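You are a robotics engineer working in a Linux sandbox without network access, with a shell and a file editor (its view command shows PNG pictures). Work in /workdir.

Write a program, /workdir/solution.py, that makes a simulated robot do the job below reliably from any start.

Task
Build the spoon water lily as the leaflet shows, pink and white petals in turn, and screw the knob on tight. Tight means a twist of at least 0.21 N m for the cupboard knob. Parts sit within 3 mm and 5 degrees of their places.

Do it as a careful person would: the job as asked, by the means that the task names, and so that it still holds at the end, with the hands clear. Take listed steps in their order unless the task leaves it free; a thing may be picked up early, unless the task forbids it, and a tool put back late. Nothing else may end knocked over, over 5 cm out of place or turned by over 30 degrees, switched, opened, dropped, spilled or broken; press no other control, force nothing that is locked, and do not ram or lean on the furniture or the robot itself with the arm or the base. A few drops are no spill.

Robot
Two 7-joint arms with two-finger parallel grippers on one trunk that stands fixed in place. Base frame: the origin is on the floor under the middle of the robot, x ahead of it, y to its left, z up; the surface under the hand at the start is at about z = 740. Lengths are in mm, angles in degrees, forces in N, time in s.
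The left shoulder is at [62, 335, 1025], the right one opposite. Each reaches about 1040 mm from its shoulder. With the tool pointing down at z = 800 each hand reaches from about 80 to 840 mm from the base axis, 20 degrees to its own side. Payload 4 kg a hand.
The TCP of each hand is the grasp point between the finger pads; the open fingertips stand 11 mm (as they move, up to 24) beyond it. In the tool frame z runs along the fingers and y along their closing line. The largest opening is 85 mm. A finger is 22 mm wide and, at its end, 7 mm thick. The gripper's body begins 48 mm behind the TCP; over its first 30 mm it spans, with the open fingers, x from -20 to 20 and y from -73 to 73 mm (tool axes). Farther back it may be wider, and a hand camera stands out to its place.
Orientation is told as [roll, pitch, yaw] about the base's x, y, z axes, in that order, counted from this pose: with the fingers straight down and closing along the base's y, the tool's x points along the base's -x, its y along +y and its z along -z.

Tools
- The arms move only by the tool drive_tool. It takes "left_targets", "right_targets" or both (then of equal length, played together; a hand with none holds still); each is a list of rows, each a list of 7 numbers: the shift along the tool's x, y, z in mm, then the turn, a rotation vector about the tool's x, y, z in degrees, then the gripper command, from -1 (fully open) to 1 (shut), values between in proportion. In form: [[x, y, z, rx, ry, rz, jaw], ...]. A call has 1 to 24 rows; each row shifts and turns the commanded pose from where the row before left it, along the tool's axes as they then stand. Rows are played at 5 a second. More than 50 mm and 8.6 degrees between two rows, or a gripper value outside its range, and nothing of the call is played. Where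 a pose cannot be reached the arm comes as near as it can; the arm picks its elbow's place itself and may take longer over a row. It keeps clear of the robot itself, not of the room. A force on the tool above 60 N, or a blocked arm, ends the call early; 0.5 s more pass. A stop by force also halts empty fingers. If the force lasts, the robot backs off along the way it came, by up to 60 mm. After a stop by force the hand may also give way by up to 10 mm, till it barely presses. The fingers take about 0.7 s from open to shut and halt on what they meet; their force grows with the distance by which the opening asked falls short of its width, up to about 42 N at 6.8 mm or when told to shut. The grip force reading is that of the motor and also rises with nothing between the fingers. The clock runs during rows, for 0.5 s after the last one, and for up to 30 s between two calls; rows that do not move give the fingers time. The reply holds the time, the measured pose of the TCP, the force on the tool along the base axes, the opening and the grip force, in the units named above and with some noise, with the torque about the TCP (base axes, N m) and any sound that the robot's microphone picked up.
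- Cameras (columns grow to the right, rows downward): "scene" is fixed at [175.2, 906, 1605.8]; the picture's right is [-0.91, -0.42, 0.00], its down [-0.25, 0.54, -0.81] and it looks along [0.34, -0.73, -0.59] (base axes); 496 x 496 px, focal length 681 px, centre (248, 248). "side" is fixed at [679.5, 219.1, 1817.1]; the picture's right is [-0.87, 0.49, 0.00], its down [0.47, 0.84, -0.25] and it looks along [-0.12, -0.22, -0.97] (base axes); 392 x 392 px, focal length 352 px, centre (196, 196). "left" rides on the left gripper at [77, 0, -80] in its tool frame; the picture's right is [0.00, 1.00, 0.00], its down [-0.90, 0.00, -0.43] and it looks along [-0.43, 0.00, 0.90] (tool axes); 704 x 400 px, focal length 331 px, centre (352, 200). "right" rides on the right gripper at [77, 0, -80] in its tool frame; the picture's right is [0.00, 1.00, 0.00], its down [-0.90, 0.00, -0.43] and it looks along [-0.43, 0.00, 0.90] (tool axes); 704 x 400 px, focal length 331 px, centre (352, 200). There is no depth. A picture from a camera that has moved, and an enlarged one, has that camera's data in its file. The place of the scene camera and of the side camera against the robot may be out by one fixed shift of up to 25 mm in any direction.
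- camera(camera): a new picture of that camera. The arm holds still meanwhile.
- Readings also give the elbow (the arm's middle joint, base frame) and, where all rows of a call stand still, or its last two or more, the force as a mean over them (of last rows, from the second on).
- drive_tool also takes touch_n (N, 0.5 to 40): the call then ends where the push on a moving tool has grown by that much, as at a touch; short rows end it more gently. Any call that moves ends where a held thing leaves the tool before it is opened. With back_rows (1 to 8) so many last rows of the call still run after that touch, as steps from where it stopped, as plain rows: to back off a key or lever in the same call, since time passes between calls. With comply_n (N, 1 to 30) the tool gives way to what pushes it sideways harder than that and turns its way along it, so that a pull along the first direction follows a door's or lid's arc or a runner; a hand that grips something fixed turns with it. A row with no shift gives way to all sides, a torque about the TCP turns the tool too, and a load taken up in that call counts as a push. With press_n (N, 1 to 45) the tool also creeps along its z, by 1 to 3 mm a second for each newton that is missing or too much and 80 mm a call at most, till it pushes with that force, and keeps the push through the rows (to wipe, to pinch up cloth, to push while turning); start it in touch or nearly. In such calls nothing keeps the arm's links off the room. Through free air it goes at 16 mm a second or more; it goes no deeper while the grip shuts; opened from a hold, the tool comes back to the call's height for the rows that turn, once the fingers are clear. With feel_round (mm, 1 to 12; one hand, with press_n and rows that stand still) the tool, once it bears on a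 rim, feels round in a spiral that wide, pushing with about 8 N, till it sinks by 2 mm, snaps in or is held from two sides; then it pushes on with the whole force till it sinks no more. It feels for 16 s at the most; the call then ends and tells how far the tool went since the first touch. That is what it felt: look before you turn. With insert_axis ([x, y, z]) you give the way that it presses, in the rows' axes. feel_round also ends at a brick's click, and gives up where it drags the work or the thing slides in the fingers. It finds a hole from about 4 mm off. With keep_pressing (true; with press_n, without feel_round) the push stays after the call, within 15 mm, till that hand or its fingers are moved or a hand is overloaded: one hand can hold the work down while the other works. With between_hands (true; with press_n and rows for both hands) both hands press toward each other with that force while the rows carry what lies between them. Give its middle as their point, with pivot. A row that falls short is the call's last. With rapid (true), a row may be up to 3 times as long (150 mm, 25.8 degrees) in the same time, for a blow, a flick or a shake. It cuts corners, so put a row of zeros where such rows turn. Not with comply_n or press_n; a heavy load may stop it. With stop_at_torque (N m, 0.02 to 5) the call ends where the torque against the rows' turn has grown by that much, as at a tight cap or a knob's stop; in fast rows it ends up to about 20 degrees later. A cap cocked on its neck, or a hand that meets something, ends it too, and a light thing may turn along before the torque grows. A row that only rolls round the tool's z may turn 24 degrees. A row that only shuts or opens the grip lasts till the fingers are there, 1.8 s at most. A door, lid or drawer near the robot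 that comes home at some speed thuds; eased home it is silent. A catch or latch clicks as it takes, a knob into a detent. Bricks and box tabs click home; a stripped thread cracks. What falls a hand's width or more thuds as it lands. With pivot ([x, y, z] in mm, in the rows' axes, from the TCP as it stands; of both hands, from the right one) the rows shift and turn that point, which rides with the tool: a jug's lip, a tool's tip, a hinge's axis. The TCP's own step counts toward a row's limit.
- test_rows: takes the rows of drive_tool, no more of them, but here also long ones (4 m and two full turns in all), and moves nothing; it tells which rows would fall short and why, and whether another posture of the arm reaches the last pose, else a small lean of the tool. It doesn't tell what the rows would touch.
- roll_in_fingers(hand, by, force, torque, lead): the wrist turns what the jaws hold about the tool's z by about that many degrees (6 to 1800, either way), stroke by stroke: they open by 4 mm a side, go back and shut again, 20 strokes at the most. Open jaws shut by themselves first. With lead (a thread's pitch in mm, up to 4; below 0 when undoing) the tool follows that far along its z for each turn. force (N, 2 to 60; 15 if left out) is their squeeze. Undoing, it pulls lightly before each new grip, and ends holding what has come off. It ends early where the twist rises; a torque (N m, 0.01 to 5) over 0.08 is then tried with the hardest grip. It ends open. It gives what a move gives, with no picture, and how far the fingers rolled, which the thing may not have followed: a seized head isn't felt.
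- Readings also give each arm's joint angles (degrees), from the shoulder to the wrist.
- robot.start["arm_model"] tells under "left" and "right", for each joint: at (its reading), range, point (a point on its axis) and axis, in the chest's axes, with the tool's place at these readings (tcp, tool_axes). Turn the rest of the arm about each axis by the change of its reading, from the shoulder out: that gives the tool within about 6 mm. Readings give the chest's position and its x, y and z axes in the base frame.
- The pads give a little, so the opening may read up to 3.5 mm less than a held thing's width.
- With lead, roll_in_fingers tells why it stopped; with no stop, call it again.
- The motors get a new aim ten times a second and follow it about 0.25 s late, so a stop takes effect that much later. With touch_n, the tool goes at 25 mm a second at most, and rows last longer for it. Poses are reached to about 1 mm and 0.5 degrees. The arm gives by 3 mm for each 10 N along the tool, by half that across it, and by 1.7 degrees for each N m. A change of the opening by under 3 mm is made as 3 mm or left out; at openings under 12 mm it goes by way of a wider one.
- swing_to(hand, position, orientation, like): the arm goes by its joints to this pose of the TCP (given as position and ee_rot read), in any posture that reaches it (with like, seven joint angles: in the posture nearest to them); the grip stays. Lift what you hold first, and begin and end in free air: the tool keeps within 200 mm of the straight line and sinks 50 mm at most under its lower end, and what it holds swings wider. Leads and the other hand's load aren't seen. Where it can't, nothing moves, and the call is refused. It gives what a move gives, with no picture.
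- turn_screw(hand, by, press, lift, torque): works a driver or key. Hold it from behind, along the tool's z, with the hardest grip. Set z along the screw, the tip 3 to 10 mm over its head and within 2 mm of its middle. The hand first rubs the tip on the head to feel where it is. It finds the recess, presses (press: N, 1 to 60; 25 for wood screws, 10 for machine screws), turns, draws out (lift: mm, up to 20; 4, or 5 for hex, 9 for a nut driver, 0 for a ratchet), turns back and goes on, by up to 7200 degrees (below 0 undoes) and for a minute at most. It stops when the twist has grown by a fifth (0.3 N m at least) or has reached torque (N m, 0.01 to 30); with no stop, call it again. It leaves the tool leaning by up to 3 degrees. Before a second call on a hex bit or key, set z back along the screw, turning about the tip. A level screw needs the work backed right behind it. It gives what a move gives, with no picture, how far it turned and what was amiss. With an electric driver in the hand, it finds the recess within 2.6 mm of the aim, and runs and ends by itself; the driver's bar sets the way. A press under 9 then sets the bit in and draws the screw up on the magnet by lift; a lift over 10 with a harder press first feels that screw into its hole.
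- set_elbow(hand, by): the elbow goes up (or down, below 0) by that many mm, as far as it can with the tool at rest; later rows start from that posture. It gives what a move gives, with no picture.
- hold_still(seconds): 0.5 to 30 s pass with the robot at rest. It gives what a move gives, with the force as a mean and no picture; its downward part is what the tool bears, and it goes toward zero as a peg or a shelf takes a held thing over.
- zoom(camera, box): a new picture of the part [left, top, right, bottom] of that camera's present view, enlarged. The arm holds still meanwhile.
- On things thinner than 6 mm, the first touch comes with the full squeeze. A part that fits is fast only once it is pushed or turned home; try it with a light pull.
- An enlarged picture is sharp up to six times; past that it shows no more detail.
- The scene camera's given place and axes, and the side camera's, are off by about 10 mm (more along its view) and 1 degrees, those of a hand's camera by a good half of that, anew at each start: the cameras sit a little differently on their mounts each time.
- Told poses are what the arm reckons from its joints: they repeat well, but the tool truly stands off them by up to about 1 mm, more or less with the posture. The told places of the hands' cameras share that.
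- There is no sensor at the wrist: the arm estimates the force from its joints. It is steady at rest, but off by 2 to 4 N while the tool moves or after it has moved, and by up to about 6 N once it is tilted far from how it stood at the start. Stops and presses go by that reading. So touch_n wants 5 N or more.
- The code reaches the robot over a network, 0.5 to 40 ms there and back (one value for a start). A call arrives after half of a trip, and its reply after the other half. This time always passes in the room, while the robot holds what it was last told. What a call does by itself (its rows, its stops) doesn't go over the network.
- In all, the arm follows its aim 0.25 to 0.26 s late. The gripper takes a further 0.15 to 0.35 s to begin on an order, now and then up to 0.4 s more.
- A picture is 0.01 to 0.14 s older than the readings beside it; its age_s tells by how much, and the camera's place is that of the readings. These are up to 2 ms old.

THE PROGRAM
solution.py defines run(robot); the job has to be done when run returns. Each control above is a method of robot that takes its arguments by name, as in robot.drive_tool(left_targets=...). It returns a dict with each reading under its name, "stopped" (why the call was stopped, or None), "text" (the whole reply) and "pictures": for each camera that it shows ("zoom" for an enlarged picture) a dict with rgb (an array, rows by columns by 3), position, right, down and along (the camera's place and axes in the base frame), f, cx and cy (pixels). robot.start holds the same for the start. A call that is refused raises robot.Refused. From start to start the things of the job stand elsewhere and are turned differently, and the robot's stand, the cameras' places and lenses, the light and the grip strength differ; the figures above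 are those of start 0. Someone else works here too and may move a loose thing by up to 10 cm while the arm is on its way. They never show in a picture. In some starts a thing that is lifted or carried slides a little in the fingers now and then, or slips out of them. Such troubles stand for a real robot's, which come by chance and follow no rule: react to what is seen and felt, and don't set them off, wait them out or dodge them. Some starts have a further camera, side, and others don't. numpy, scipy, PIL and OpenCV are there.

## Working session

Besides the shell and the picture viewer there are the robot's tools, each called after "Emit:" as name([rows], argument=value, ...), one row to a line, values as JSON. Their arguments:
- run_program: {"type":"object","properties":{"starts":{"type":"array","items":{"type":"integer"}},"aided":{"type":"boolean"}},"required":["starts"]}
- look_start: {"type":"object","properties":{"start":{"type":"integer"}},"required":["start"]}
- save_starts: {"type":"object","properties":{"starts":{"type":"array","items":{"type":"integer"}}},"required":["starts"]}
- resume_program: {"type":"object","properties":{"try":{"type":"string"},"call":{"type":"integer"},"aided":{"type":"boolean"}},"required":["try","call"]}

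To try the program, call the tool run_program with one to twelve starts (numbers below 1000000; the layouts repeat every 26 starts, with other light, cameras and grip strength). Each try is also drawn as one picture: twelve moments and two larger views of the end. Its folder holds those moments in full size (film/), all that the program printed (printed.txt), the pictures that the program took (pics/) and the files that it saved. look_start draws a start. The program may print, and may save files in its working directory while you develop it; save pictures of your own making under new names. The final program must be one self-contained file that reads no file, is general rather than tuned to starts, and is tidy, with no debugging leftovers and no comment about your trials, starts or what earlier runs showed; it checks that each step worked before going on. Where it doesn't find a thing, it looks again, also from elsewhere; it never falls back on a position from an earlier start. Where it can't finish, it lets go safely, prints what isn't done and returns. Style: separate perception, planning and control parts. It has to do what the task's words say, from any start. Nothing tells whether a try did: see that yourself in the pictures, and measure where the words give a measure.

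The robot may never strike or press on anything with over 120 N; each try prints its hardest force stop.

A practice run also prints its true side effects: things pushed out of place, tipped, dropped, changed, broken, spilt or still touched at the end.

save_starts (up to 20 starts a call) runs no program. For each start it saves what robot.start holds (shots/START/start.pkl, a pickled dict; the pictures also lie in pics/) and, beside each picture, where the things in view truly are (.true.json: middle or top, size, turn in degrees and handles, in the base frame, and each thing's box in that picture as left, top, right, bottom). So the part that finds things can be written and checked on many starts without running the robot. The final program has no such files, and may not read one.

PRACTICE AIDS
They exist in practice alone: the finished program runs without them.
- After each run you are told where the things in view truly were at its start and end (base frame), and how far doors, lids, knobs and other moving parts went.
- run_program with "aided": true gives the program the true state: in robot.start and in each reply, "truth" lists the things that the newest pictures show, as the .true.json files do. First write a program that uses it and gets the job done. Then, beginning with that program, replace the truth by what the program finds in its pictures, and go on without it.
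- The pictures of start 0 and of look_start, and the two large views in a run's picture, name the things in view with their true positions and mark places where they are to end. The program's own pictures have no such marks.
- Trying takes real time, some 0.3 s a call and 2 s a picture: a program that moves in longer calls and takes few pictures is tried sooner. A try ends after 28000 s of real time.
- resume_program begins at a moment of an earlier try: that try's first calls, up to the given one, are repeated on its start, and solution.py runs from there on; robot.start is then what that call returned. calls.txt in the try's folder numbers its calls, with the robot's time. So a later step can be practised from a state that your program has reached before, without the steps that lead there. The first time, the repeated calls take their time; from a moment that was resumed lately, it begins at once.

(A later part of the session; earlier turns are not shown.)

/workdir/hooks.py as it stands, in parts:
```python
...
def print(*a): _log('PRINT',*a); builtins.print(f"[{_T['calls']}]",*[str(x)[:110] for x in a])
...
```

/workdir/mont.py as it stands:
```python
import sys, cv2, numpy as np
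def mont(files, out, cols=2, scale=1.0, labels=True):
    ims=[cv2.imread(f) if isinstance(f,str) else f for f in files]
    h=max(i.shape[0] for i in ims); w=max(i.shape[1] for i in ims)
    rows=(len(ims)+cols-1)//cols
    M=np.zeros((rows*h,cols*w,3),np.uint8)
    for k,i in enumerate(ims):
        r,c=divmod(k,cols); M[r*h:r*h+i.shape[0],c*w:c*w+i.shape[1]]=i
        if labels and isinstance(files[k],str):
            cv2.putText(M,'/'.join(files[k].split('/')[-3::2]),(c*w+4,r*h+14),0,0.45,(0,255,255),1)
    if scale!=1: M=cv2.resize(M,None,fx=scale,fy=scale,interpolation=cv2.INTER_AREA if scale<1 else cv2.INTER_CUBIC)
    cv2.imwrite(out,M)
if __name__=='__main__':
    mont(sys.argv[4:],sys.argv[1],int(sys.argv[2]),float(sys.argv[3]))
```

Emit:
run_program(starts=[192,193,194,195,196,197,198,199,200,201,202,203])

```text
start 192: the program ran to its end; ended at 1756 s after 1150 calls; force stops 0; side effects: none; picture: runs/062_start192/film.png
truly, at the start (base frame, mm): lily stand middle [443.0, 15.0, 795.0], turned 157.0 degrees; tart tin middle [515.0, -272.0, 748.0], turned -93.0 degrees; large hub middle [536.0, -389.0, 756.0], turned -91.0 degrees; soup spoon middle [457.0, 303.0, 743.0], turned -3.0 degrees; soup spoon middle [712.0, 199.0, 743.0], turned 30.0 degrees; soup spoon middle [413.0, 195.0, 743.0], turned -167.0 degrees; soup spoon middle [594.0, -77.0, 743.0], turned -53.0 degrees; soup spoon middle [794.0, 366.0, 743.0], turned -146.0 degrees; soup spoon middle [545.0, 182.0, 743.0], turned 177.0 degrees; soup spoon middle [688.0, -2.0, 743.0], turned 104.0 degrees; soup spoon middle [600.0, 23.0, 743.0], turned 132.0 degrees; small hub middle [666.0, -455.0, 761.0], turned -153.0 degrees; teaspoon middle [694.0, -178.0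, 742.0], turned 100.0 degrees; teaspoon middle [387.0, -413.0, 742.0], turned 180.0 degrees; teaspoon middle [830.0, -480.0, 742.0], turned 47.0 degrees; teaspoon middle [425.0, -109.0, 742.0], turned -40.0 degrees
truly, at the end (base frame, mm): lily stand middle [443.0, 15.0, 795.0], turned 156.0 degrees; tart tin middle [444.0, 15.0, 770.0], turned -80.0 degrees; large hub middle [443.0, 15.0, 780.0], turned -93.0 degrees; soup spoon middle [494.0, 62.0, 787.0], turned 42.0 degrees; soup spoon middle [512.0, 12.0, 787.0], turned -3.0 degrees; soup spoon middle [489.0, -36.0, 787.0], turned -48.0 degrees; soup spoon middle [373.0, 19.0, 787.0], turned 177.0 degrees; soup spoon middle [396.0, 67.0, 787.0], turned 132.0 degrees; soup spoon middle [447.0, 85.0, 787.0], turned 87.0 degrees; soup spoon middle [391.0, -31.0, 787.0], turned -138.0 degrees; soup spoon middle [440.0, -54.0, 787.0], turned -93.0 degrees; small hub middle [443.0, 14.0, 818.0], turned 43.0 degrees; teaspoon middle [490.0, 1.0, 817.0], turned -17.0 degrees; teaspoon middle [478.0, 48.0, 817.0], turned 43.0 degrees; teaspoon middle [407.0, -19.0, 817.0], turned -137.0 degrees; teaspoon middle [396.0, 28.0, 817.0], turned 163.0 degrees
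[113] Trying again: the tin is no longer where it was.
[1148] The lily is built, and its knob is tightened with about 0.28 N m.

start 193: the program ran to its end; ended at 2238 s after 1485 calls; force stops 0; side effects: none; picture: runs/062_start193/film.png
truly, at the start (base frame, mm): lily stand middle [746.0, 124.0, 795.0], turned 2.0 degrees; tart tin middle [600.0, -129.0, 748.0], turned 9.0 degrees; large hub middle [416.0, -200.0, 756.0], turned 19.0 degrees; soup spoon middle [510.0, 283.0, 743.0], turned -90.0 degrees; soup spoon middle [648.0, 141.0, 743.0], turned -89.0 degrees; soup spoon middle [546.0, 50.0, 743.0], turned 123.0 degrees; soup spoon middle [522.0, 392.0, 743.0], turned 129.0 degrees; soup spoon middle [778.0, 574.0, 743.0], turned -131.0 degrees; soup spoon middle [530.0, 160.0, 743.0], turned 177.0 degrees; soup spoon middle [588.0, 480.0, 743.0], turned 56.0 degrees; soup spoon middle [732.0, 235.0, 767.0], turned 0.0 degrees; small hub middle [852.0, -400.0, 761.0], turned 164.0 degrees; teaspoon middle [639.0, -306.0, 742.0], turned -34.0 degrees; teaspoon middle [712.0, -178.0, 760.0], turned -42.0 degrees; teaspoon middle [513.0, -40.0, 742.0], turned 33.0 degrees; teaspoon middle [754.0, 34.0, 742.0], turned -122.0 degrees
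truly, at the end (base frame, mm): lily stand middle [707.0, 147.0, 795.0], turned 0.0 degrees; tart tin middle [708.0, 147.0, 770.0], turned 29.0 degrees; large hub middle [707.0, 148.0, 780.0], turned 149.0 degrees; soup spoon middle [724.0, 80.0, 787.0], turned -76.0 degrees; soup spoon middle [743.0, 207.0, 787.0], turned 59.0 degrees; soup spoon middle [775.0, 164.0, 787.0], turned 14.0 degrees; soup spoon middle [648.0, 184.0, 787.0], turned 149.0 degrees; soup spoon middle [640.0, 131.0, 787.0], turned -166.0 degrees; soup spoon middle [672.0, 88.0, 787.0], turned -121.0 degrees; soup spoon middle [691.0, 215.0, 787.0], turned 104.0 degrees; soup spoon middle [766.0, 111.0, 787.0], turned -31.0 degrees; small hub middle [707.0, 148.0, 818.0], turned 164.0 degrees; teaspoon middle [696.0, 195.0, 817.0], turned 104.0 degrees; teaspoon middle [718.0, 100.0, 817.0], turned -76.0 degrees; teaspoon middle [660.0, 161.0, 817.0], turned 164.0 degrees; teaspoon middle [671.0, 114.0, 817.0], turned -136.0 degrees
[716] Trying again: a move was stopped: stopped in row 2 (left hand): the held thing left the tool; the commanded po
[1073] Trying again: there is less room round the teaspoon than it seemed.
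[1483] The lily is built, and its knob is tightened with about 0.29 N m.

start 194: the program ran to its end; ended at 1973 s after 1308 calls; force stops 0; side effects: none; picture: runs/062_start194/film.png
truly, at the start (base frame, mm): lily stand middle [601.0, -194.0, 795.0], turned -3.0 degrees; tart tin middle [470.0, -384.0, 748.0], turned 10.0 degrees; large hub middle [440.0, -551.0, 756.0], turned 21.0 degrees; soup spoon middle [464.0, 234.0, 743.0], turned 164.0 degrees; soup spoon middle [664.0, -41.0, 743.0], turned -93.0 degrees; soup spoon middle [581.0, 181.0, 761.0], turned 2.0 degrees; soup spoon middle [364.0, 56.0, 743.0], turned -147.0 degrees; soup spoon middle [600.0, 69.0, 763.0], turned 51.0 degrees; soup spoon middle [842.0, 127.0, 743.0], turned 83.0 degrees; soup spoon middle [466.0, -131.0, 743.0], turned 78.0 degrees; soup spoon middle [767.0, 175.0, 743.0], turned 135.0 degrees; small hub middle [616.0, -539.0, 761.0], turned 148.0 degrees; teaspoon middle [761.0, -53.0, 742.0], turned 121.0 degrees; teaspoon middle [668.0, -359.0, 765.0], turned -176.0 degrees; teaspoon middle [672.0, -410.0, 765.0], turned -176.0 degrees; teaspoon middle [470.0, -260.0, 742.0], turned 128.0 degrees
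truly, at the end (base frame, mm): lily stand middle [601.0, -194.0, 795.0], turned -3.0 degrees; tart tin middle [601.0, -195.0, 770.0], turned -149.0 degrees; large hub middle [601.0, -194.0, 780.0], turned -119.0 degrees; soup spoon middle [540.0, -160.0, 787.0], turned 151.0 degrees; soup spoon middle [534.0, -212.0, 787.0], turned -164.0 degrees; soup spoon middle [661.0, -228.0, 787.0], turned -29.0 degrees; soup spoon middle [620.0, -261.0, 787.0], turned -74.0 degrees; soup spoon middle [567.0, -255.0, 787.0], turned -119.0 degrees; soup spoon middle [668.0, -175.0, 787.0], turned 16.0 degrees; soup spoon middle [635.0, -133.0, 787.0], turned 61.0 degrees; soup spoon middle [582.0, -127.0, 787.0], turned 106.0 degrees; small hub middle [601.0, -194.0, 818.0], turned -59.0 degrees; teaspoon middle [576.0, -153.0, 817.0], turned 121.0 degrees; teaspoon middle [626.0, -236.0, 817.0], turned -59.0 degrees; teaspoon middle [577.0, -237.0, 817.0], turned -119.0 degrees; teaspoon middle [650.0, -194.0, 817.0], turned 1.0 degrees
[731] Trying again: a swing was stopped: stopped (right hand): the held thing left the tool; the commanded pose is n
[1055] Trying again: there is less room round the teaspoon than it seemed.
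[1306] The lily is built, and its knob is tightened with about 0.33 N m.

start 195: the program ran to its end; ended at 2145 s after 1376 calls; force stops 0; side effects: none; picture: runs/062_start195/film.png
truly, at the start (base frame, mm): lily stand middle [643.0, 11.0, 795.0], turned -98.0 degrees; tart tin middle [509.0, -223.0, 748.0], turned -92.0 degrees; large hub middle [603.0, -484.0, 756.0], turned -134.0 degrees; soup spoon middle [570.0, 333.0, 743.0], turned 91.0 degrees; soup spoon middle [759.0, 446.0, 743.0], turned 142.0 degrees; soup spoon middle [793.0, 280.0, 743.0], turned -173.0 degrees; soup spoon middle [481.0, 214.0, 743.0], turned 102.0 degrees; soup spoon middle [379.0, 101.0, 743.0], turned -67.0 degrees; soup spoon middle [502.0, 334.0, 743.0], turned 158.0 degrees; soup spoon middle [649.0, 117.0, 743.0], turned 17.0 degrees; soup spoon middle [750.0, -34.0, 743.0], turned 90.0 degrees; small hub middle [598.0, -369.0, 761.0], turned 56.0 degrees; teaspoon middle [481.0, -28.0, 742.0], turned -137.0 degrees; teaspoon middle [766.0, -389.0, 742.0], turned -73.0 degrees; teaspoon middle [604.0, -71.0, 742.0], turned -89.0 degrees; teaspoon middle [547.0, 70.0, 742.0], turned -119.0 degrees
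truly, at the end (base frame, mm): lily stand middle [643.0, 11.0, 795.0], turned -98.0 degrees; tart tin middle [643.0, 11.0, 770.0], turned -61.0 degrees; large hub middle [644.0, 10.0, 780.0], turned -107.0 degrees; soup spoon middle [710.0, -10.0, 787.0], turned -17.0 degrees; soup spoon middle [705.0, 43.0, 787.0], turned 28.0 degrees; soup spoon middle [577.0, 31.0, 787.0], turned 163.0 degrees; soup spoon middle [582.0, -22.0, 787.0], turned -152.0 degrees; soup spoon middle [664.0, 77.0, 787.0], turned 73.0 degrees; soup spoon middle [611.0, 72.0, 787.0], turned 118.0 degrees; soup spoon middle [623.0, -56.0, 787.0], turned -107.0 degrees; soup spoon middle [677.0, -51.0, 787.0], turned -62.0 degrees; small hub middle [644.0, 11.0, 818.0], turned 43.0 degrees; teaspoon middle [597.0, 25.0, 817.0], turned 163.0 degrees; teaspoon middle [690.0, -2.0, 817.0], turned -17.0 degrees; teaspoon middle [609.0, -23.0, 817.0], turned -137.0 degrees; teaspoon middle [654.0, -36.0, 817.0], turned -77.0 degrees
[355] Trying again: the pink spoon is no longer where it was.
[1030] Trying again: there is less room round the teaspoon than it seemed.
[1373] The lily is built, and its knob is tightened with about 0.33 N m.

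start 196: the program ran to its end; ended at 2199 s after 1504 calls; force stops 0; side effects: none; picture: runs/062_start196/film.png
truly, at the start (base frame, mm): lily stand middle [611.0, -191.0, 795.0], turned 129.0 degrees; tart tin middle [515.0, -355.0, 748.0], turned -175.0 degrees; large hub middle [338.0, -235.0, 756.0], turned -53.0 degrees; soup spoon middle [500.0, 185.0, 743.0], turned 162.0 degrees; soup spoon middle [813.0, 307.0, 743.0], turned -180.0 degrees; soup spoon middle [581.0, -50.0, 743.0], turned -173.0 degrees; soup spoon middle [538.0, 112.0, 743.0], turned 26.0 degrees; soup spoon middle [374.0, 3.0, 743.0], turned 59.0 degrees; soup spoon middle [682.0, 155.0, 767.0], turned 0.0 degrees; soup spoon middle [860.0, 138.0, 743.0], turned 152.0 degrees; soup spoon middle [679.0, -10.0, 743.0], turned -160.0 degrees; small hub middle [692.0, -545.0, 761.0], turned 179.0 degrees; teaspoon middle [493.0, -198.0, 742.0], turned 120.0 degrees; teaspoon middle [761.0, -160.0, 742.0], turned -111.0 degrees; teaspoon middle [811.0, -397.0, 742.0], turned -19.0 degrees; teaspoon middle [540.0, -583.0, 742.0], turned 176.0 degrees
truly, at the end (base frame, mm): lily stand middle [611.0, -191.0, 795.0], turned 129.0 degrees; tart tin middle [612.0, -191.0, 770.0], turned -169.0 degrees; large hub middle [611.0, -191.0, 780.0], turned -91.0 degrees; soup spoon middle [661.0, -143.0, 787.0], turned 44.0 degrees; soup spoon middle [681.0, -192.0, 787.0], turned -1.0 degrees; soup spoon middle [660.0, -241.0, 787.0], turned -46.0 degrees; soup spoon middle [612.0, -121.0, 787.0], turned 89.0 degrees; soup spoon middle [562.0, -240.0, 787.0], turned -136.0 degrees; soup spoon middle [542.0, -190.0, 787.0], turned 179.0 degrees; soup spoon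 middle [563.0, -141.0, 787.0], turned 134.0 degrees; soup spoon middle [610.0, -260.0, 787.0], turned -91.0 degrees; small hub middle [611.0, -191.0, 818.0], turned 133.0 degrees; teaspoon middle [579.0, -155.0, 817.0], turned 133.0 degrees; teaspoon middle [626.0, -145.0, 817.0], turned 73.0 degrees; teaspoon middle [659.0, -181.0, 817.0], turned 13.0 degrees; teaspoon middle [597.0, -238.0, 817.0], turned -107.0 degrees
[116] Trying again: the tin is no longer where it was.
[433] Trying again: a move was stopped: stopped in row 3 (right hand): the held thing left the tool; the commanded p
[724] Trying again: the arm has no room to take the white spoon so.
[744] Trying again: a move was stopped: stopped in row 1 (right hand): the held thing left the tool; the commanded p
[1306] Trying again: a swing was stopped: stopped (right hand): the held thing left the tool; the commanded pose is n
[1502] The lily is built, and its knob is tightened with about 0.29 N m.

start 197: the program ran to its end; ended at 2341 s after 1541 calls; force stops 0; side effects: none; picture: runs/062_start197/film.png
truly, at the start (base frame, mm): lily stand middle [390.0, 117.0, 795.0], turned 82.0 degrees; tart tin middle [536.0, -223.0, 748.0], turned -86.0 degrees; large hub middle [837.0, -414.0, 756.0], turned 179.0 degrees; soup spoon middle [519.0, 312.0, 743.0], turned 25.0 degrees; soup spoon middle [753.0, 395.0, 743.0], turned 167.0 degrees; soup spoon middle [693.0, 236.0, 743.0], turned -85.0 degrees; soup spoon middle [638.0, -67.0, 743.0], turned 19.0 degrees; soup spoon middle [687.0, 91.0, 743.0], turned -136.0 degrees; soup spoon middle [540.0, 415.0, 743.0], turned 175.0 degrees; soup spoon middle [785.0, 280.0, 743.0], turned 49.0 degrees; soup spoon middle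 [414.0, 275.0, 743.0], turned -1.0 degrees; small hub middle [533.0, -379.0, 761.0], turned 139.0 degrees; teaspoon middle [667.0, -411.0, 742.0], turned 120.0 degrees; teaspoon middle [587.0, 35.0, 742.0], turned 160.0 degrees; teaspoon middle [400.0, -337.0, 742.0], turned -70.0 degrees; teaspoon middle [721.0, -129.0, 760.0], turned -164.0 degrees
truly, at the end (base frame, mm): lily stand middle [461.0, 177.0, 795.0], turned 77.0 degrees; tart tin middle [461.0, 177.0, 770.0], turned -99.0 degrees; large hub middle [461.0, 177.0, 780.0], turned -132.0 degrees; soup spoon middle [508.0, 229.0, 787.0], turned 48.0 degrees; soup spoon middle [458.0, 247.0, 787.0], turned 93.0 degrees; soup spoon middle [513.0, 131.0, 787.0], turned -42.0 degrees; soup spoon middle [392.0, 174.0, 787.0], turned -177.0 degrees; soup spoon middle [415.0, 126.0, 787.0], turned -132.0 degrees; soup spoon middle [531.0, 181.0, 787.0], turned 3.0 degrees; soup spoon middle [410.0, 224.0, 787.0], turned 138.0 degrees; soup spoon middle [465.0, 108.0, 787.0], turned -87.0 degrees; small hub middle [462.0, 177.0, 818.0], turned -101.0 degrees; teaspoon middle [499.0, 145.0, 817.0], turned -41.0 degrees; teaspoon middle [508.0, 192.0, 817.0], turned 19.0 degrees; teaspoon middle [470.0, 224.0, 817.0], turned 79.0 degrees; teaspoon middle [453.0, 129.0, 817.0], turned -101.0 degrees
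[279] Trying again: swing_to was refused: it found no way there; nothing moved.
[780] Trying again: the small hub does not sit in its place.
[895] Trying again: a swing was stopped: stopped (left hand): the held thing left the tool; the commanded pose is no
[981] Trying again: a swing was stopped: stopped (right hand): the held thing left the tool; the commanded pose is n
[1249] Trying again: there is less room round the teaspoon than it seemed.
[1262] Trying again: there is less room round the teaspoon than it seemed.
[1275] Trying again: there is less room round the teaspoon than it seemed.
[1535] The lily is built, and its knob is tightened with about 0.28 N m.

start 198: the program ran to its end; ended at 2032 s after 1330 calls; force stops 0; side effects: none; picture: runs/062_start198/film.png
truly, at the start (base frame, mm): lily stand middle [654.0, -153.0, 795.0], turned 96.0 degrees; tart tin middle [470.0, -207.0, 748.0], turned -179.0 degrees; large hub middle [525.0, -450.0, 756.0], turned -90.0 degrees; soup spoon middle [828.0, 166.0, 743.0], turned 123.0 degrees; soup spoon middle [329.0, 172.0, 743.0], turned 30.0 degrees; soup spoon middle [616.0, 120.0, 760.0], turned -9.0 degrees; soup spoon middle [436.0, -18.0, 743.0], turned -83.0 degrees; soup spoon middle [756.0, 299.0, 743.0], turned 65.0 degrees; soup spoon middle [474.0, 267.0, 743.0], turned -117.0 degrees; soup spoon middle [506.0, -15.0, 743.0], turned -23.0 degrees; soup spoon middle [473.0, 99.0, 743.0], turned 60.0 degrees; small hub middle [427.0, -352.0, 761.0], turned -42.0 degrees; teaspoon middle [615.0, 38.0, 742.0], turned -44.0 degrees; teaspoon middle [507.0, -357.0, 742.0], turned 40.0 degrees; teaspoon middle [663.0, -436.0, 742.0], turned 3.0 degrees; teaspoon middle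 [691.0, -293.0, 761.0], turned -146.0 degrees
truly, at the end (base frame, mm): lily stand middle [653.0, -153.0, 795.0], turned 95.0 degrees; tart tin middle [653.0, -154.0, 770.0], turned -169.0 degrees; large hub middle [654.0, -153.0, 780.0], turned 150.0 degrees; soup spoon middle [594.0, -118.0, 787.0], turned 150.0 degrees; soup spoon middle [637.0, -86.0, 787.0], turned 105.0 degrees; soup spoon middle [714.0, -188.0, 787.0], turned -30.0 degrees; soup spoon middle [672.0, -220.0, 787.0], turned -75.0 degrees; soup spoon middle [688.0, -93.0, 787.0], turned 60.0 degrees; soup spoon middle [586.0, -171.0, 787.0], turned -165.0 degrees; soup spoon middle [619.0, -213.0, 787.0], turned -120.0 degrees; soup spoon middle [721.0, -136.0, 787.0], turned 15.0 degrees; small hub middle [653.0, -153.0, 818.0], turned 179.0 degrees; teaspoon middle [629.0, -195.0, 817.0], turned -121.0 degrees; teaspoon middle [604.0, -152.0, 817.0], turned 179.0 degrees; teaspoon middle [702.0, -154.0, 817.0], turned -1.0 degrees; teaspoon middle [678.0, -111.0, 817.0], turned 59.0 degrees
[559] Trying again: the white spoon is no longer where it was.
[598] Trying again: a move was stopped: stopped in row 2 (left hand): the held thing left the tool; the commanded po
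[983] Trying again: a swing was stopped: stopped (right hand): the held thing left the tool; the commanded pose is n
[1328] The lily is built, and its knob is tightened with about 0.32 N m.

start 199: the program ran to its end; ended at 2225 s after 1481 calls; force stops 0; side effects: none; picture: runs/062_start199/film.png
truly, at the start (base frame, mm): lily stand middle [695.0, 75.0, 795.0], turned -80.0 degrees; tart tin middle [540.0, -249.0, 748.0], turned -96.0 degrees; large hub middle [531.0, -373.0, 756.0], turned -97.0 degrees; soup spoon middle [563.0, 296.0, 743.0], turned 99.0 degrees; soup spoon middle [381.0, 319.0, 743.0], turned -71.0 degrees; soup spoon middle [505.0, 406.0, 743.0], turned 113.0 degrees; soup spoon middle [543.0, -41.0, 743.0], turned -40.0 degrees; soup spoon middle [518.0, 190.0, 743.0], turned 136.0 degrees; soup spoon middle [697.0, 230.0, 743.0], turned -84.0 degrees; soup spoon middle [750.0, 294.0, 743.0], turned 23.0 degrees; soup spoon middle [694.0, 508.0, 743.0], turned -92.0 degrees; small hub middle [415.0, -148.0, 761.0], turned -2.0 degrees; teaspoon middle [561.0, 13.0, 742.0], turned 137.0 degrees; teaspoon middle [649.0, -393.0, 742.0], turned 0.0 degrees; teaspoon middle [658.0, -277.0, 760.0], turned 91.0 degrees; teaspoon middle [672.0, -90.0, 742.0], turned 0.0 degrees
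truly, at the end (base frame, mm): lily stand middle [695.0, 75.0, 795.0], turned -80.0 degrees; tart tin middle [695.0, 76.0, 770.0], turned -90.0 degrees; large hub middle [694.0, 75.0, 780.0], turned -31.0 degrees; soup spoon middle [627.0, 57.0, 787.0], turned -166.0 degrees; soup spoon middle [635.0, 111.0, 787.0], turned 149.0 degrees; soup spoon middle [678.0, 142.0, 787.0], turned 104.0 degrees; soup spoon middle [754.0, 39.0, 787.0], turned -31.0 degrees; soup spoon middle [711.0, 8.0, 787.0], turned -76.0 degrees; soup spoon middle [658.0, 15.0, 787.0], turned -121.0 degrees; soup spoon middle [762.0, 92.0, 787.0], turned 14.0 degrees; soup spoon middle [730.0, 135.0, 787.0], turned 59.0 degrees; small hub middle [695.0, 75.0, 818.0], turned 104.0 degrees; teaspoon middle [683.0, 122.0, 817.0], turned 104.0 degrees; teaspoon middle [660.0, 41.0, 817.0], turned -136.0 degrees; teaspoon middle [730.0, 109.0, 817.0], turned 44.0 degrees; teaspoon middle [648.0, 88.0, 817.0], turned 164.0 degrees
[457] Trying again: the white spoon is no longer where it was.
[824] Trying again: the teaspoon is not between the fingers as it should be.
[1478] The lily is built, and its knob is tightened with about 0.29 N m.

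start 200: the program ran to its end; ended at 1959 s after 1296 calls; force stops 0; side effects: none; picture: runs/062_start200/film.png
truly, at the start (base frame, mm): lily stand middle [553.0, 46.0, 795.0], turned 86.0 degrees; tart tin middle [572.0, -273.0, 748.0], turned -93.0 degrees; large hub middle [420.0, -391.0, 756.0], turned -37.0 degrees; soup spoon middle [558.0, 204.0, 743.0], turned 4.0 degrees; soup spoon middle [834.0, 352.0, 743.0], turned -101.0 degrees; soup spoon middle [631.0, 287.0, 767.0], turned 172.0 degrees; soup spoon middle [788.0, -131.0, 743.0], turned 122.0 degrees; soup spoon middle [475.0, 236.0, 743.0], turned 77.0 degrees; soup spoon middle [650.0, 356.0, 763.0], turned 23.0 degrees; soup spoon middle [684.0, 498.0, 743.0], turned -78.0 degrees; soup spoon middle [737.0, 117.0, 743.0], turned -41.0 degrees; small hub middle [601.0, -454.0, 761.0], turned 6.0 degrees; teaspoon middle [710.0, -227.0, 765.0], turned -176.0 degrees; teaspoon middle [539.0, -175.0, 742.0], turned 10.0 degrees; teaspoon middle [675.0, -109.0, 742.0], turned 97.0 degrees; teaspoon middle [810.0, -482.0, 742.0], turned 44.0 degrees
truly, at the end (base frame, mm): lily stand middle [553.0, 46.0, 795.0], turned 85.0 degrees; tart tin middle [553.0, 47.0, 770.0], turned -108.0 degrees; large hub middle [554.0, 46.0, 780.0], turned -45.0 degrees; soup spoon middle [603.0, -3.0, 787.0], turned -45.0 degrees; soup spoon middle [623.0, 46.0, 787.0], turned 0.0 degrees; soup spoon middle [603.0, 95.0, 787.0], turned 45.0 degrees; soup spoon middle [554.0, 116.0, 787.0], turned 90.0 degrees; soup spoon middle [505.0, 96.0, 787.0], turned 135.0 degrees; soup spoon middle [554.0, -23.0, 787.0], turned -90.0 degrees; soup spoon middle [505.0, -3.0, 787.0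], turned -135.0 degrees; soup spoon middle [484.0, 47.0, 787.0], turned 180.0 degrees; small hub middle [552.0, 46.0, 818.0], turned -46.0 degrees; teaspoon middle [587.0, 11.0, 817.0], turned -46.0 degrees; teaspoon middle [600.0, 58.0, 817.0], turned 14.0 degrees; teaspoon middle [539.0, -1.0, 817.0], turned -106.0 degrees; teaspoon middle [505.0, 34.0, 817.0], turned -166.0 degrees
[262] Trying again: a move was stopped: stopped in row 2 (left hand): the held thing left the tool; the commanded po
[1294] The lily is built, and its knob is tightened with about 0.36 N m.

start 201: the program ran to its end; ended at 2035 s after 1311 calls; force stops 0; side effects: none; picture: runs/062_start201/film.png
truly, at the start (base frame, mm): lily stand middle [625.0, 50.0, 795.0], turned -90.0 degrees; tart tin middle [324.0, -217.0, 748.0], turned -149.0 degrees; large hub middle [407.0, -15.0, 756.0], turned 76.0 degrees; soup spoon middle [492.0, 480.0, 743.0], turned 31.0 degrees; soup spoon middle [618.0, 155.0, 743.0], turned -177.0 degrees; soup spoon middle [483.0, 366.0, 743.0], turned -8.0 degrees; soup spoon middle [578.0, 235.0, 767.0], turned 180.0 degrees; soup spoon middle [773.0, 387.0, 743.0], turned -27.0 degrees; soup spoon middle [385.0, 145.0, 743.0], turned 53.0 degrees; soup spoon middle [685.0, 164.0, 743.0], turned 59.0 degrees; soup spoon middle [513.0, -44.0, 743.0], turned 93.0 degrees; small hub middle [498.0, -154.0, 761.0], turned -60.0 degrees; teaspoon middle [717.0, -2.0, 742.0], turned -89.0 degrees; teaspoon middle [640.0, -54.0, 742.0], turned 174.0 degrees; teaspoon middle [585.0, -137.0, 742.0], turned -99.0 degrees; teaspoon middle [484.0, -308.0, 742.0], turned -128.0 degrees
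truly, at the end (base frame, mm): lily stand middle [626.0, 50.0, 795.0], turned -90.0 degrees; tart tin middle [626.0, 51.0, 770.0], turned -91.0 degrees; large hub middle [626.0, 50.0, 780.0], turned 30.0 degrees; soup spoon middle [608.0, -17.0, 787.0], turned -105.0 degrees; soup spoon middle [591.0, 110.0, 787.0], turned 120.0 degrees; soup spoon middle [644.0, 117.0, 787.0], turned 75.0 degrees; soup spoon middle [661.0, -10.0, 787.0], turned -60.0 degrees; soup spoon middle [693.0, 32.0, 787.0], turned -15.0 degrees; soup spoon middle [686.0, 85.0, 787.0], turned 30.0 degrees; soup spoon middle [559.0, 67.0, 787.0], turned 165.0 degrees; soup spoon middle [566.0, 14.0, 787.0], turned -150.0 degrees; small hub middle [626.0, 50.0, 818.0], turned 134.0 degrees; teaspoon middle [592.0, 85.0, 817.0], turned 134.0 degrees; teaspoon middle [640.0, 97.0, 817.0], turned 74.0 degrees; teaspoon middle [579.0, 38.0, 817.0], turned -166.0 degrees; teaspoon middle [613.0, 3.0, 817.0], turned -106.0 degrees
[118] Trying again: there is less room round the tin than it seemed.
[1307] The lily is built, and its knob is tightened with about 0.33 N m.

start 202: the program ran to its end; ended at 2167 s after 1546 calls; force stops 0; side effects: none; picture: runs/062_start202/film.png
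truly, at the start (base frame, mm): lily stand middle [672.0, -33.0, 795.0], turned -114.0 degrees; tart tin middle [566.0, -278.0, 748.0], turned 94.0 degrees; large hub middle [361.0, -374.0, 756.0], turned -57.0 degrees; soup spoon middle [544.0, 417.0, 743.0], turned -28.0 degrees; soup spoon middle [567.0, 261.0, 743.0], turned 86.0 degrees; soup spoon middle [437.0, 280.0, 743.0], turned -149.0 degrees; soup spoon middle [502.0, 139.0, 743.0], turned -122.0 degrees; soup spoon middle [837.0, 316.0, 743.0], turned -156.0 degrees; soup spoon middle [675.0, 461.0, 743.0], turned -103.0 degrees; soup spoon middle [540.0, 2.0, 743.0], turned 161.0 degrees; soup spoon middle [794.0, 205.0, 743.0], turned 24.0 degrees; small hub middle [691.0, -491.0, 761.0], turned -66.0 degrees; teaspoon middle [749.0, 99.0, 742.0], turned 171.0 degrees; teaspoon middle [425.0, -220.0, 742.0], turned 102.0 degrees; teaspoon middle [842.0, -532.0, 742.0], turned 114.0 degrees; teaspoon middle [734.0, -216.0, 760.0], turned -161.0 degrees
truly, at the end (base frame, mm): lily stand middle [672.0, -33.0, 795.0], turned -114.0 degrees; tart tin middle [673.0, -33.0, 770.0], turned 102.0 degrees; large hub middle [673.0, -33.0, 780.0], turned -90.0 degrees; soup spoon middle [624.0, -83.0, 787.0], turned -135.0 degrees; soup spoon middle [672.0, 36.0, 787.0], turned 90.0 degrees; soup spoon middle [722.0, -82.0, 787.0], turned -45.0 degrees; soup spoon middle [673.0, -102.0, 787.0], turned -90.0 degrees; soup spoon middle [624.0, 16.0, 787.0], turned 135.0 degrees; soup spoon middle [603.0, -33.0, 787.0], turned -180.0 degrees; soup spoon middle [722.0, 16.0, 787.0], turned 45.0 degrees; soup spoon middle [742.0, -33.0, 787.0], turned 0.0 degrees; small hub middle [672.0, -33.0, 818.0],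 turned -16.0 degrees; teaspoon middle [719.0, -47.0, 817.0], turned -16.0 degrees; teaspoon middle [684.0, -81.0, 817.0], turned -76.0 degrees; teaspoon middle [637.0, -67.0, 817.0], turned -136.0 degrees; teaspoon middle [626.0, -19.0, 817.0], turned 164.0 degrees
[318] Trying again: a move was stopped: stopped in row 2 (right hand): the held thing left the tool; the commanded p
[822] Trying again: the white spoon is no longer where it was.
[1543] The lily is built, and its knob is tightened with about 0.28 N m.

start 203: the program ran to its end; ended at 2078 s after 1356 calls; force stops 0; side effects: none; picture: runs/062_start203/film.png
truly, at the start (base frame, mm): lily stand middle [625.0, -50.0, 795.0], turned -90.0 degrees; tart tin middle [479.0, -286.0, 748.0], turned 61.0 degrees; large hub middle [528.0, -473.0, 756.0], turned 87.0 degrees; soup spoon middle [507.0, 248.0, 743.0], turned -103.0 degrees; soup spoon middle [512.0, 50.0, 743.0], turned -87.0 degrees; soup spoon middle [593.0, 52.0, 743.0], turned 96.0 degrees; soup spoon middle [562.0, -153.0, 743.0], turned -166.0 degrees; soup spoon middle [556.0, 427.0, 743.0], turned 11.0 degrees; soup spoon middle [734.0, 340.0, 756.0], turned 173.0 degrees; soup spoon middle [857.0, 253.0, 743.0], turned -152.0 degrees; soup spoon middle [417.0, 93.0, 743.0], turned -96.0 degrees; small hub middle [627.0, -484.0, 761.0], turned -86.0 degrees; teaspoon middle [723.0, -183.0, 742.0], turned 50.0 degrees; teaspoon middle [608.0, -280.0, 750.0], turned -84.0 degrees; teaspoon middle [597.0, -398.0, 742.0], turned 90.0 degrees; teaspoon middle [665.0, -160.0, 742.0], turned 155.0 degrees
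truly, at the end (base frame, mm): lily stand middle [625.0, -50.0, 795.0], turned -90.0 degrees; tart tin middle [625.0, -51.0, 770.0], turned 55.0 degrees; large hub middle [625.0, -50.0, 780.0], turned 45.0 degrees; soup spoon middle [674.0, -98.0, 787.0], turned -45.0 degrees; soup spoon middle [626.0, -119.0, 787.0], turned -90.0 degrees; soup spoon middle [575.0, -1.0, 787.0], turned 135.0 degrees; soup spoon middle [555.0, -50.0, 787.0], turned -180.0 degrees; soup spoon middle [576.0, -99.0, 787.0], turned -135.0 degrees; soup spoon middle [624.0, 20.0, 787.0], turned 90.0 degrees; soup spoon middle [674.0, 0.0, 787.0], turned 45.0 degrees; soup spoon middle [694.0, -49.0, 787.0], turned 0.0 degrees; small hub middle [625.0, -50.0, 818.0], turned 104.0 degrees; teaspoon middle [613.0, -3.0, 817.0], turned 104.0 degrees; teaspoon middle [659.0, -16.0, 817.0], turned 44.0 degrees; teaspoon middle [590.0, -84.0, 817.0], turned -136.0 degrees; teaspoon middle [578.0, -37.0, 817.0], turned 164.0 degrees
[276] Trying again: a swing was stopped: stopped (right hand): the held thing left the tool; the commanded pose is n
[800] Trying again: the small hub has slipped out.
[802] Trying again: a move was stopped: stopped in row 1 (right hand): the held thing left the tool; the commanded p
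[1044] Trying again: there is less room round the teaspoon than it seemed.
[1353] The lily is built, and its knob is tightened with about 0.37 N m.
```

```bash
cd /workdir; python - <<'E'
from mont import mont
import glob,cv2,numpy as np
ims=[cv2.imread(f) for f in sorted(glob.glob('runs/062_*/film.png'))]
print(ims[0].shape)
E
ls runs/062_start192/film; for s in 197 201 196 203; do python lg.py -b runs/062_start$s | cut -c1-170 | grep -v ' call \|tighten\|survey'; done
```

```text
(1000, 1280, 3)
00_0s.png
01_44s.png
02_99s.png
03_149s.png
04_283s.png
05_389s.png
06_604s.png
07_833s.png
08_1028s.png
09_1202s.png
10_1480s.png
11_1756s.png
== runs/062_start197
108 l tin (535,-221) t0 p21 l33 sN c0.1 ch.63[-0.1,1.5,1.0|1.7,1.4,-1.2] T in[0.5,0.1,-1.5] ok.59[-0.0,-0.8,-1.2|0.2]
156 r large (837,-414) t0 p-20 l20 sN c0.8 ch.82[-0.3,2.1,-0.2|-0.2,-0.2,-0.1] in[-0.1,0.9,-1.4] ok.81[-0.7,0.6,-0.3|0.4]
     276 437s REFUSED swing_to it found no way there; nothing moved from [ 6. 22. -1.2 119.4 -2.1 65.9 -5.2] [268.8 291.2 894.6] {'position': array([130.61, 309.76, 898.1
     277 438s REFUSED swing_to it found no way there; nothing moved from [ 5.8 14.4 -1.4 130.8 -2. 61.9 -5.3] [200.4 300.3 898.7] {'position': array([130.61, 309.76, 898.
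     278 439s REFUSED swing_to it found no way there; nothing moved from [ 5.5 10.6 -1.6 136.4 -2.1 60. -5.1] [165.6 305.3 899.2] {'position': array([130.61, 309.76, 898.
     279 440s REFUSED swing_to it found no way there; nothing moved from [ 5.4 8.8 -1.7 139.1 -2.1 59.2 -5. ] [148.5 307.3 899.1] {'position': array([130.61, 309.76, 898.
     279 440s PRINT Trying again: swing_to was refused: it found no way there; nothing moved.
711 r small (533,-377) t0 p-0 l0 sN c0.3 ch.83[1.4,-1.4,-0.3|0.2,0.3,-0.4] T
     780 1114s PRINT Trying again: the small hub does not sit in its place.
781 l small (462,179) t1 p-0 l1 CLEAR w24 sN c0.0
872 l teaspoon (541,-164) t29 p-0 l29 s1 c0.5
     895 1266s PRINT Trying again: a swing was stopped: stopped (left hand): the held thing left the tool; the commanded pose is now the measured one.
957 r teaspoon (617,24) t26 p5 l31 s3 c0.7
     981 1370s PRINT Trying again: a swing was stopped: stopped (right hand): the held thing left the tool; the commanded pose is now the measured one.
     999 1383s look_over [562. 41. 750.] ['teaspoon'] 
1054 r teaspoon (388,-304) t28 p-0 l28 s4 c0.8 ch.76[-0.5,1.5,-0.1|-3.0,0.8,-0.9] me.79[-0.9,-2.1,-0.5|0.1,-0.0,0.4] in[0.1,0.1,-1.3] ok.78[0.6,-0.3,-0.8|2.5]
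1147 r teaspoon (748,-120) t3 p10 l13 RELAY w8 s1 c1.6 ch.65[-1.0,-1.6,2.1|-0.0,3.3,3.2]
1240 r teaspoon (755,-236) t31 p-33 l9 DRAG w0 sN c5.7 cl.77[2.5,1.1,1.6|0.0,0.0,0.0]
     1249 1728s PRINT Trying again: there is less room round the teaspoon than it seemed.
1250 r teaspoon (758,-237) t31 p-40 l12 RELAY w8 s1 c2.7
     1262 1758s PRINT Trying again: there is less room round the teaspoon than it seemed.
1263 r teaspoon (758,-235) t28 p-51 l28 RELAY w8 s1 c5.2 cl.78[-0.3,-4.1,-1.1|-2.3,0.3,0.1]
     1275 1794s PRINT Trying again: there is less room round the teaspoon than it seemed.
1276 r teaspoon (755,-239) t29 p-31 l9 DRAG w0 sN c6.3
     1296 1848s push pull [ -20.68 -103.96 0. ] 
1313 r teaspoon (760,-260) t29 p-25 l4 RELAY w28 s1 c3.9
1403 r disc (571,-491) t0 p9 l10 sN c1.3 ch.81[1.0,-1.4,-0.8|1.3,-1.4,0.5] me.59[-0.8,2.4,0.0|-0.0,0.0,0.0] in[0.0,0.2,-2.4] ok.80[-0.5,0.2,-1.2|1.8]
1443 r knob (367,-13) t0 p-0 l0 sN c0.0 T T
== runs/062_start201
107 l tin (325,-215) t0 p21 l33 sN c0.2 cl.62[-2.8,-1.2,-1.5|0.1,-0.2,0.1]
     118 219s PRINT Trying again: there is less room round the tin than it seemed.
119 r tin (323,-217) t0 p11 l33 sN c0.4 ch.66[0.1,1.7,1.6|-2.5,0.7,-0.1] ch.53[0.4,0.3,-0.7|-1.5,-0.3,-0.2] in[1.5,0.8,-2.5] ok.58[0.9,0.8,-1.1|1.0]
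164 r large (408,-13) t0 p-0 l0 sN c0.1 ch.83[0.7,2.1,0.1|-0.1,-0.0,0.3] in[0.5,0.5,-0.4] ok.82[0.5,0.4,0.2|0.2]
205 r pink (660,156) t21 p5 l26 CLEAR w10 sN c0.3 cl.80[-2.8,-2.2,-0.1|0.6,1.9,-0.0]
     255 399s review -pink spoon [356.7 114.1 740.3] yaw51.1 tilt16.8; +pink spoon [359.9 111.6 740.3] yaw52.8 tilt22.8 s0.82; +pink spoon [420.5 -68.9 740.4] yaw134.4 ti
255 r teaspoon (716,30) t28 p5 l33 CLEAR w8 sN c0.1 ch.73[0.1,-0.1,0.2|3.2,-0.6,1.2]
628 r pink (420,-68) t24 p5 l29 s4 c0.7 ch.76[-0.3,-1.4,0.2|2.5,0.4,2.5] me.77[-0.7,2.6,0.4|-0.0,0.0,-0.1] in[0.6,-0.4,-0.7] ok.80[-1.1,0.2,0.8|3.2]
991 r teaspoon (504,-280) t27 p-0 l27 s0 c1.2 ch.72[-0.1,-0.1,0.2|3.9,0.2,0.8] me.77[1.6,-1.3,0.1|0.2,-0.1,-1.4] in[-1.0,0.1,-2.2] ok.77[-2.4,0.6,-0.6|3.0]
1030 r teaspoon (601,-349) t28 p-10 l18 s2 c1.9 ch.80[-0.6,1.4,0.2|-3.1,0.1,-1.0] me.75[-0.7,2.8,-0.8|-0.1,0.0,1.0] T in[0.3,0.5,0.3] ok.81[0.6,0.1,0.7|1.2]
1074 r teaspoon (962,-266) t28 p10 l42 RELAY w8 s1 c2.2 cl.71[2.2,-5.3,-0.9|0.1,-2.6,1.6] ch.60[0.7,3.2,-0.9|-0.4,-1.6,-5.1]
1129 r teaspoon (432,-5) t28 p-0 l28 s1 c0.7 ch.77[-0.2,0.6,0.0|-3.6,-0.0,-0.9] me.80[1.2,1.9,-0.6|-0.1,0.0,-0.5] in[0.5,0.1,-0.9] ok.79[0.7,-0.1,-0.3|2.2]
1214 r knob (407,85) t0 p-0 l0 sN c0.0 T T
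== runs/062_start196
108 l tin (513,-356) t0 p11 l33 sN c0.1
     116 213s LOSE tin [ 513.6 -356.3 742.3] yaw5.0 tilt0.0 opening 11.5 close_in!.13
     116 213s PRINT Trying again: the tin is no longer where it was.
134 r tin (493,-289) t0 p-11 l33 sN c0.1 in[1.4,-0.8,-1.2] ok.56[1.0,-0.9,-1.0|0.4]
181 r large (336,-235) t0 p9 l10 sN c0.3 ch.83[1.5,-0.5,-5.0|-1.0,-2.9,-0.1] T in[0.1,0.9,0.2] ok.84[0.3,0.3,0.8|0.3]
277 r teaspoon (773,-132) t27 p-0 l32 CLEAR w8 sN c2.9 cl.80[-1.3,-3.5,0.5|-3.4,1.3,0.8] ch.74[-0.3,1.8,0.2|5.4,-0.4,-2.6]
417 r white (350,-36) t24 p5 l29 s5 c0.4
     433 650s PRINT Trying again: a move was stopped: stopped in row 3 (right hand): the held thing left the tool; the commanded pose is now the measured one.
537 l pink (857,306) t24 p10 l34 s2 c1.3 ch.80[-2.1,-0.3,1.4|-0.7,6.3,0.0]
676 r white (348,-58) t23 p-5 l18 s5 c1.4 ch.78[-1.2,-0.0,0.1|-0.1,3.2,0.1] in[-0.7,0.8,-0.7] ok.83[-0.1,0.7,-0.6|0.3]
716 r white (541,172) t22 p-5 l17 s1 c1.5 close_in!.76
     724 1043s PRINT Trying again: the arm has no room to take the white spoon so.
725 r white (540,170) t23 p-10 l13 s1 c2.7
     744 1068s PRINT Trying again: a move was stopped: stopped in row 1 (right hand): the held thing left the tool; the commanded pose is now the measured one.
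804 r white (543,174) t24 p-5 l19 s1 c3.1 me.79[-0.4,-1.0,2.3|0.1,-0.0,-0.1] in[0.2,-0.1,-1.5] ok.78[-1.0,-0.2,0.1|2.7]
1108 r teaspoon (644,-394) t2 p-0 l2 RELAY w8 s0 c1.3 ch.69[-0.9,0.2,2.3|0.3,3.0,-0.4]
1199 r short (701,-395) t0 p-0 l0 DRAG w80 sN c6.4
     1238 1702s drag pull [ 0. 25. 0.] moved {'short rack': array([ 1.3, 25.1, 0. ])} 
1287 r teaspoon (446,-0) t29 p-0 l29 s4 c0.5
     1306 1789s PRINT Trying again: a swing was stopped: stopped (right hand): the held thing left the tool; the commanded pose is now the measured one.
1365 r disc (830,-556) t0 p-17 l20 sN c0.9 ch.76[-3.5,2.1,-7.0|4.0,6.2,0.6] T
1423 r knob (493,-468) t0 p-0 l0 sN c0.0 ch.76[-0.9,-0.4,1.8|-0.0,0.6,-0.2] T in[0.1,0.1,-0.5]
== runs/062_start203
  cal tilt3.0 False d=[0. 0. 0.] r=[0. 0. 0.] miss (4, (0.48)) 
126 l tin (479,-285) t0 p11 l33 sN c0.1 me.79[-1.1,1.2,0.9|0.0,-0.0,-1.5] in[0.1,-0.3,-1.7] ok.58[0.5,-0.3,-1.3|0.5]
     276 455s PRINT Trying again: a swing was stopped: stopped (right hand): the held thing left the tool; the commanded pose is now the measured one.
345 r teaspoon (699,-207) t29 p-28 l0 DRAG w0 sN c6.2
     363 584s push pull [-29.93 20. 0. ] 
603 l white (896,272) t24 p5 l29 s1 c0.5
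     621 924s REFUSED swing_to it found no way there; nothing moved from [ 10.9 66.7 -1. 25.3 19.5 67.4 136.4] [872. 261.2 905. ] {'position': array([745.65, 132.78, 903.
782 r small (626,-485) t0 p-0 l0 sN c0.0 check_hold!.83
     800 1159s PRINT Trying again: the small hub has slipped out.
     802 1161s PRINT Trying again: a move was stopped: stopped in row 1 (right hand): the held thing left the tool; the commanded pose is now the measured one.
898 r teaspoon (596,-431) t29 p-0 l29 s0 c0.5 ch.74[-1.9,-0.1,0.6|-0.6,4.9,-0.1] in[-0.3,0.1,-1.2] ok.74[-1.4,-0.1,0.4|2.4]
1029 r teaspoon (982,-381) t29 p10 l39 s1 c1.4
     1044 1490s PRINT Trying again: there is less room round the teaspoon than it seemed.
1087 r teaspoon (603,-249) t168 p170 l2 RELAY w8 s3 c5.3
     1141 1633s review +teaspoon [449.6 179.8 763.6] yaw135.0 tilt169.1 s0.83
1141 r teaspoon (449,179) t169 p-145 l46 RELAY w8 s3 c4.8 cl.82[-3.7,0.8,2.4|0.9,2.2,0.2]
1277 r knob (420,-130) t0 p-0 l0 sN c0.0 in[0.4,-1.3,0.7]
```

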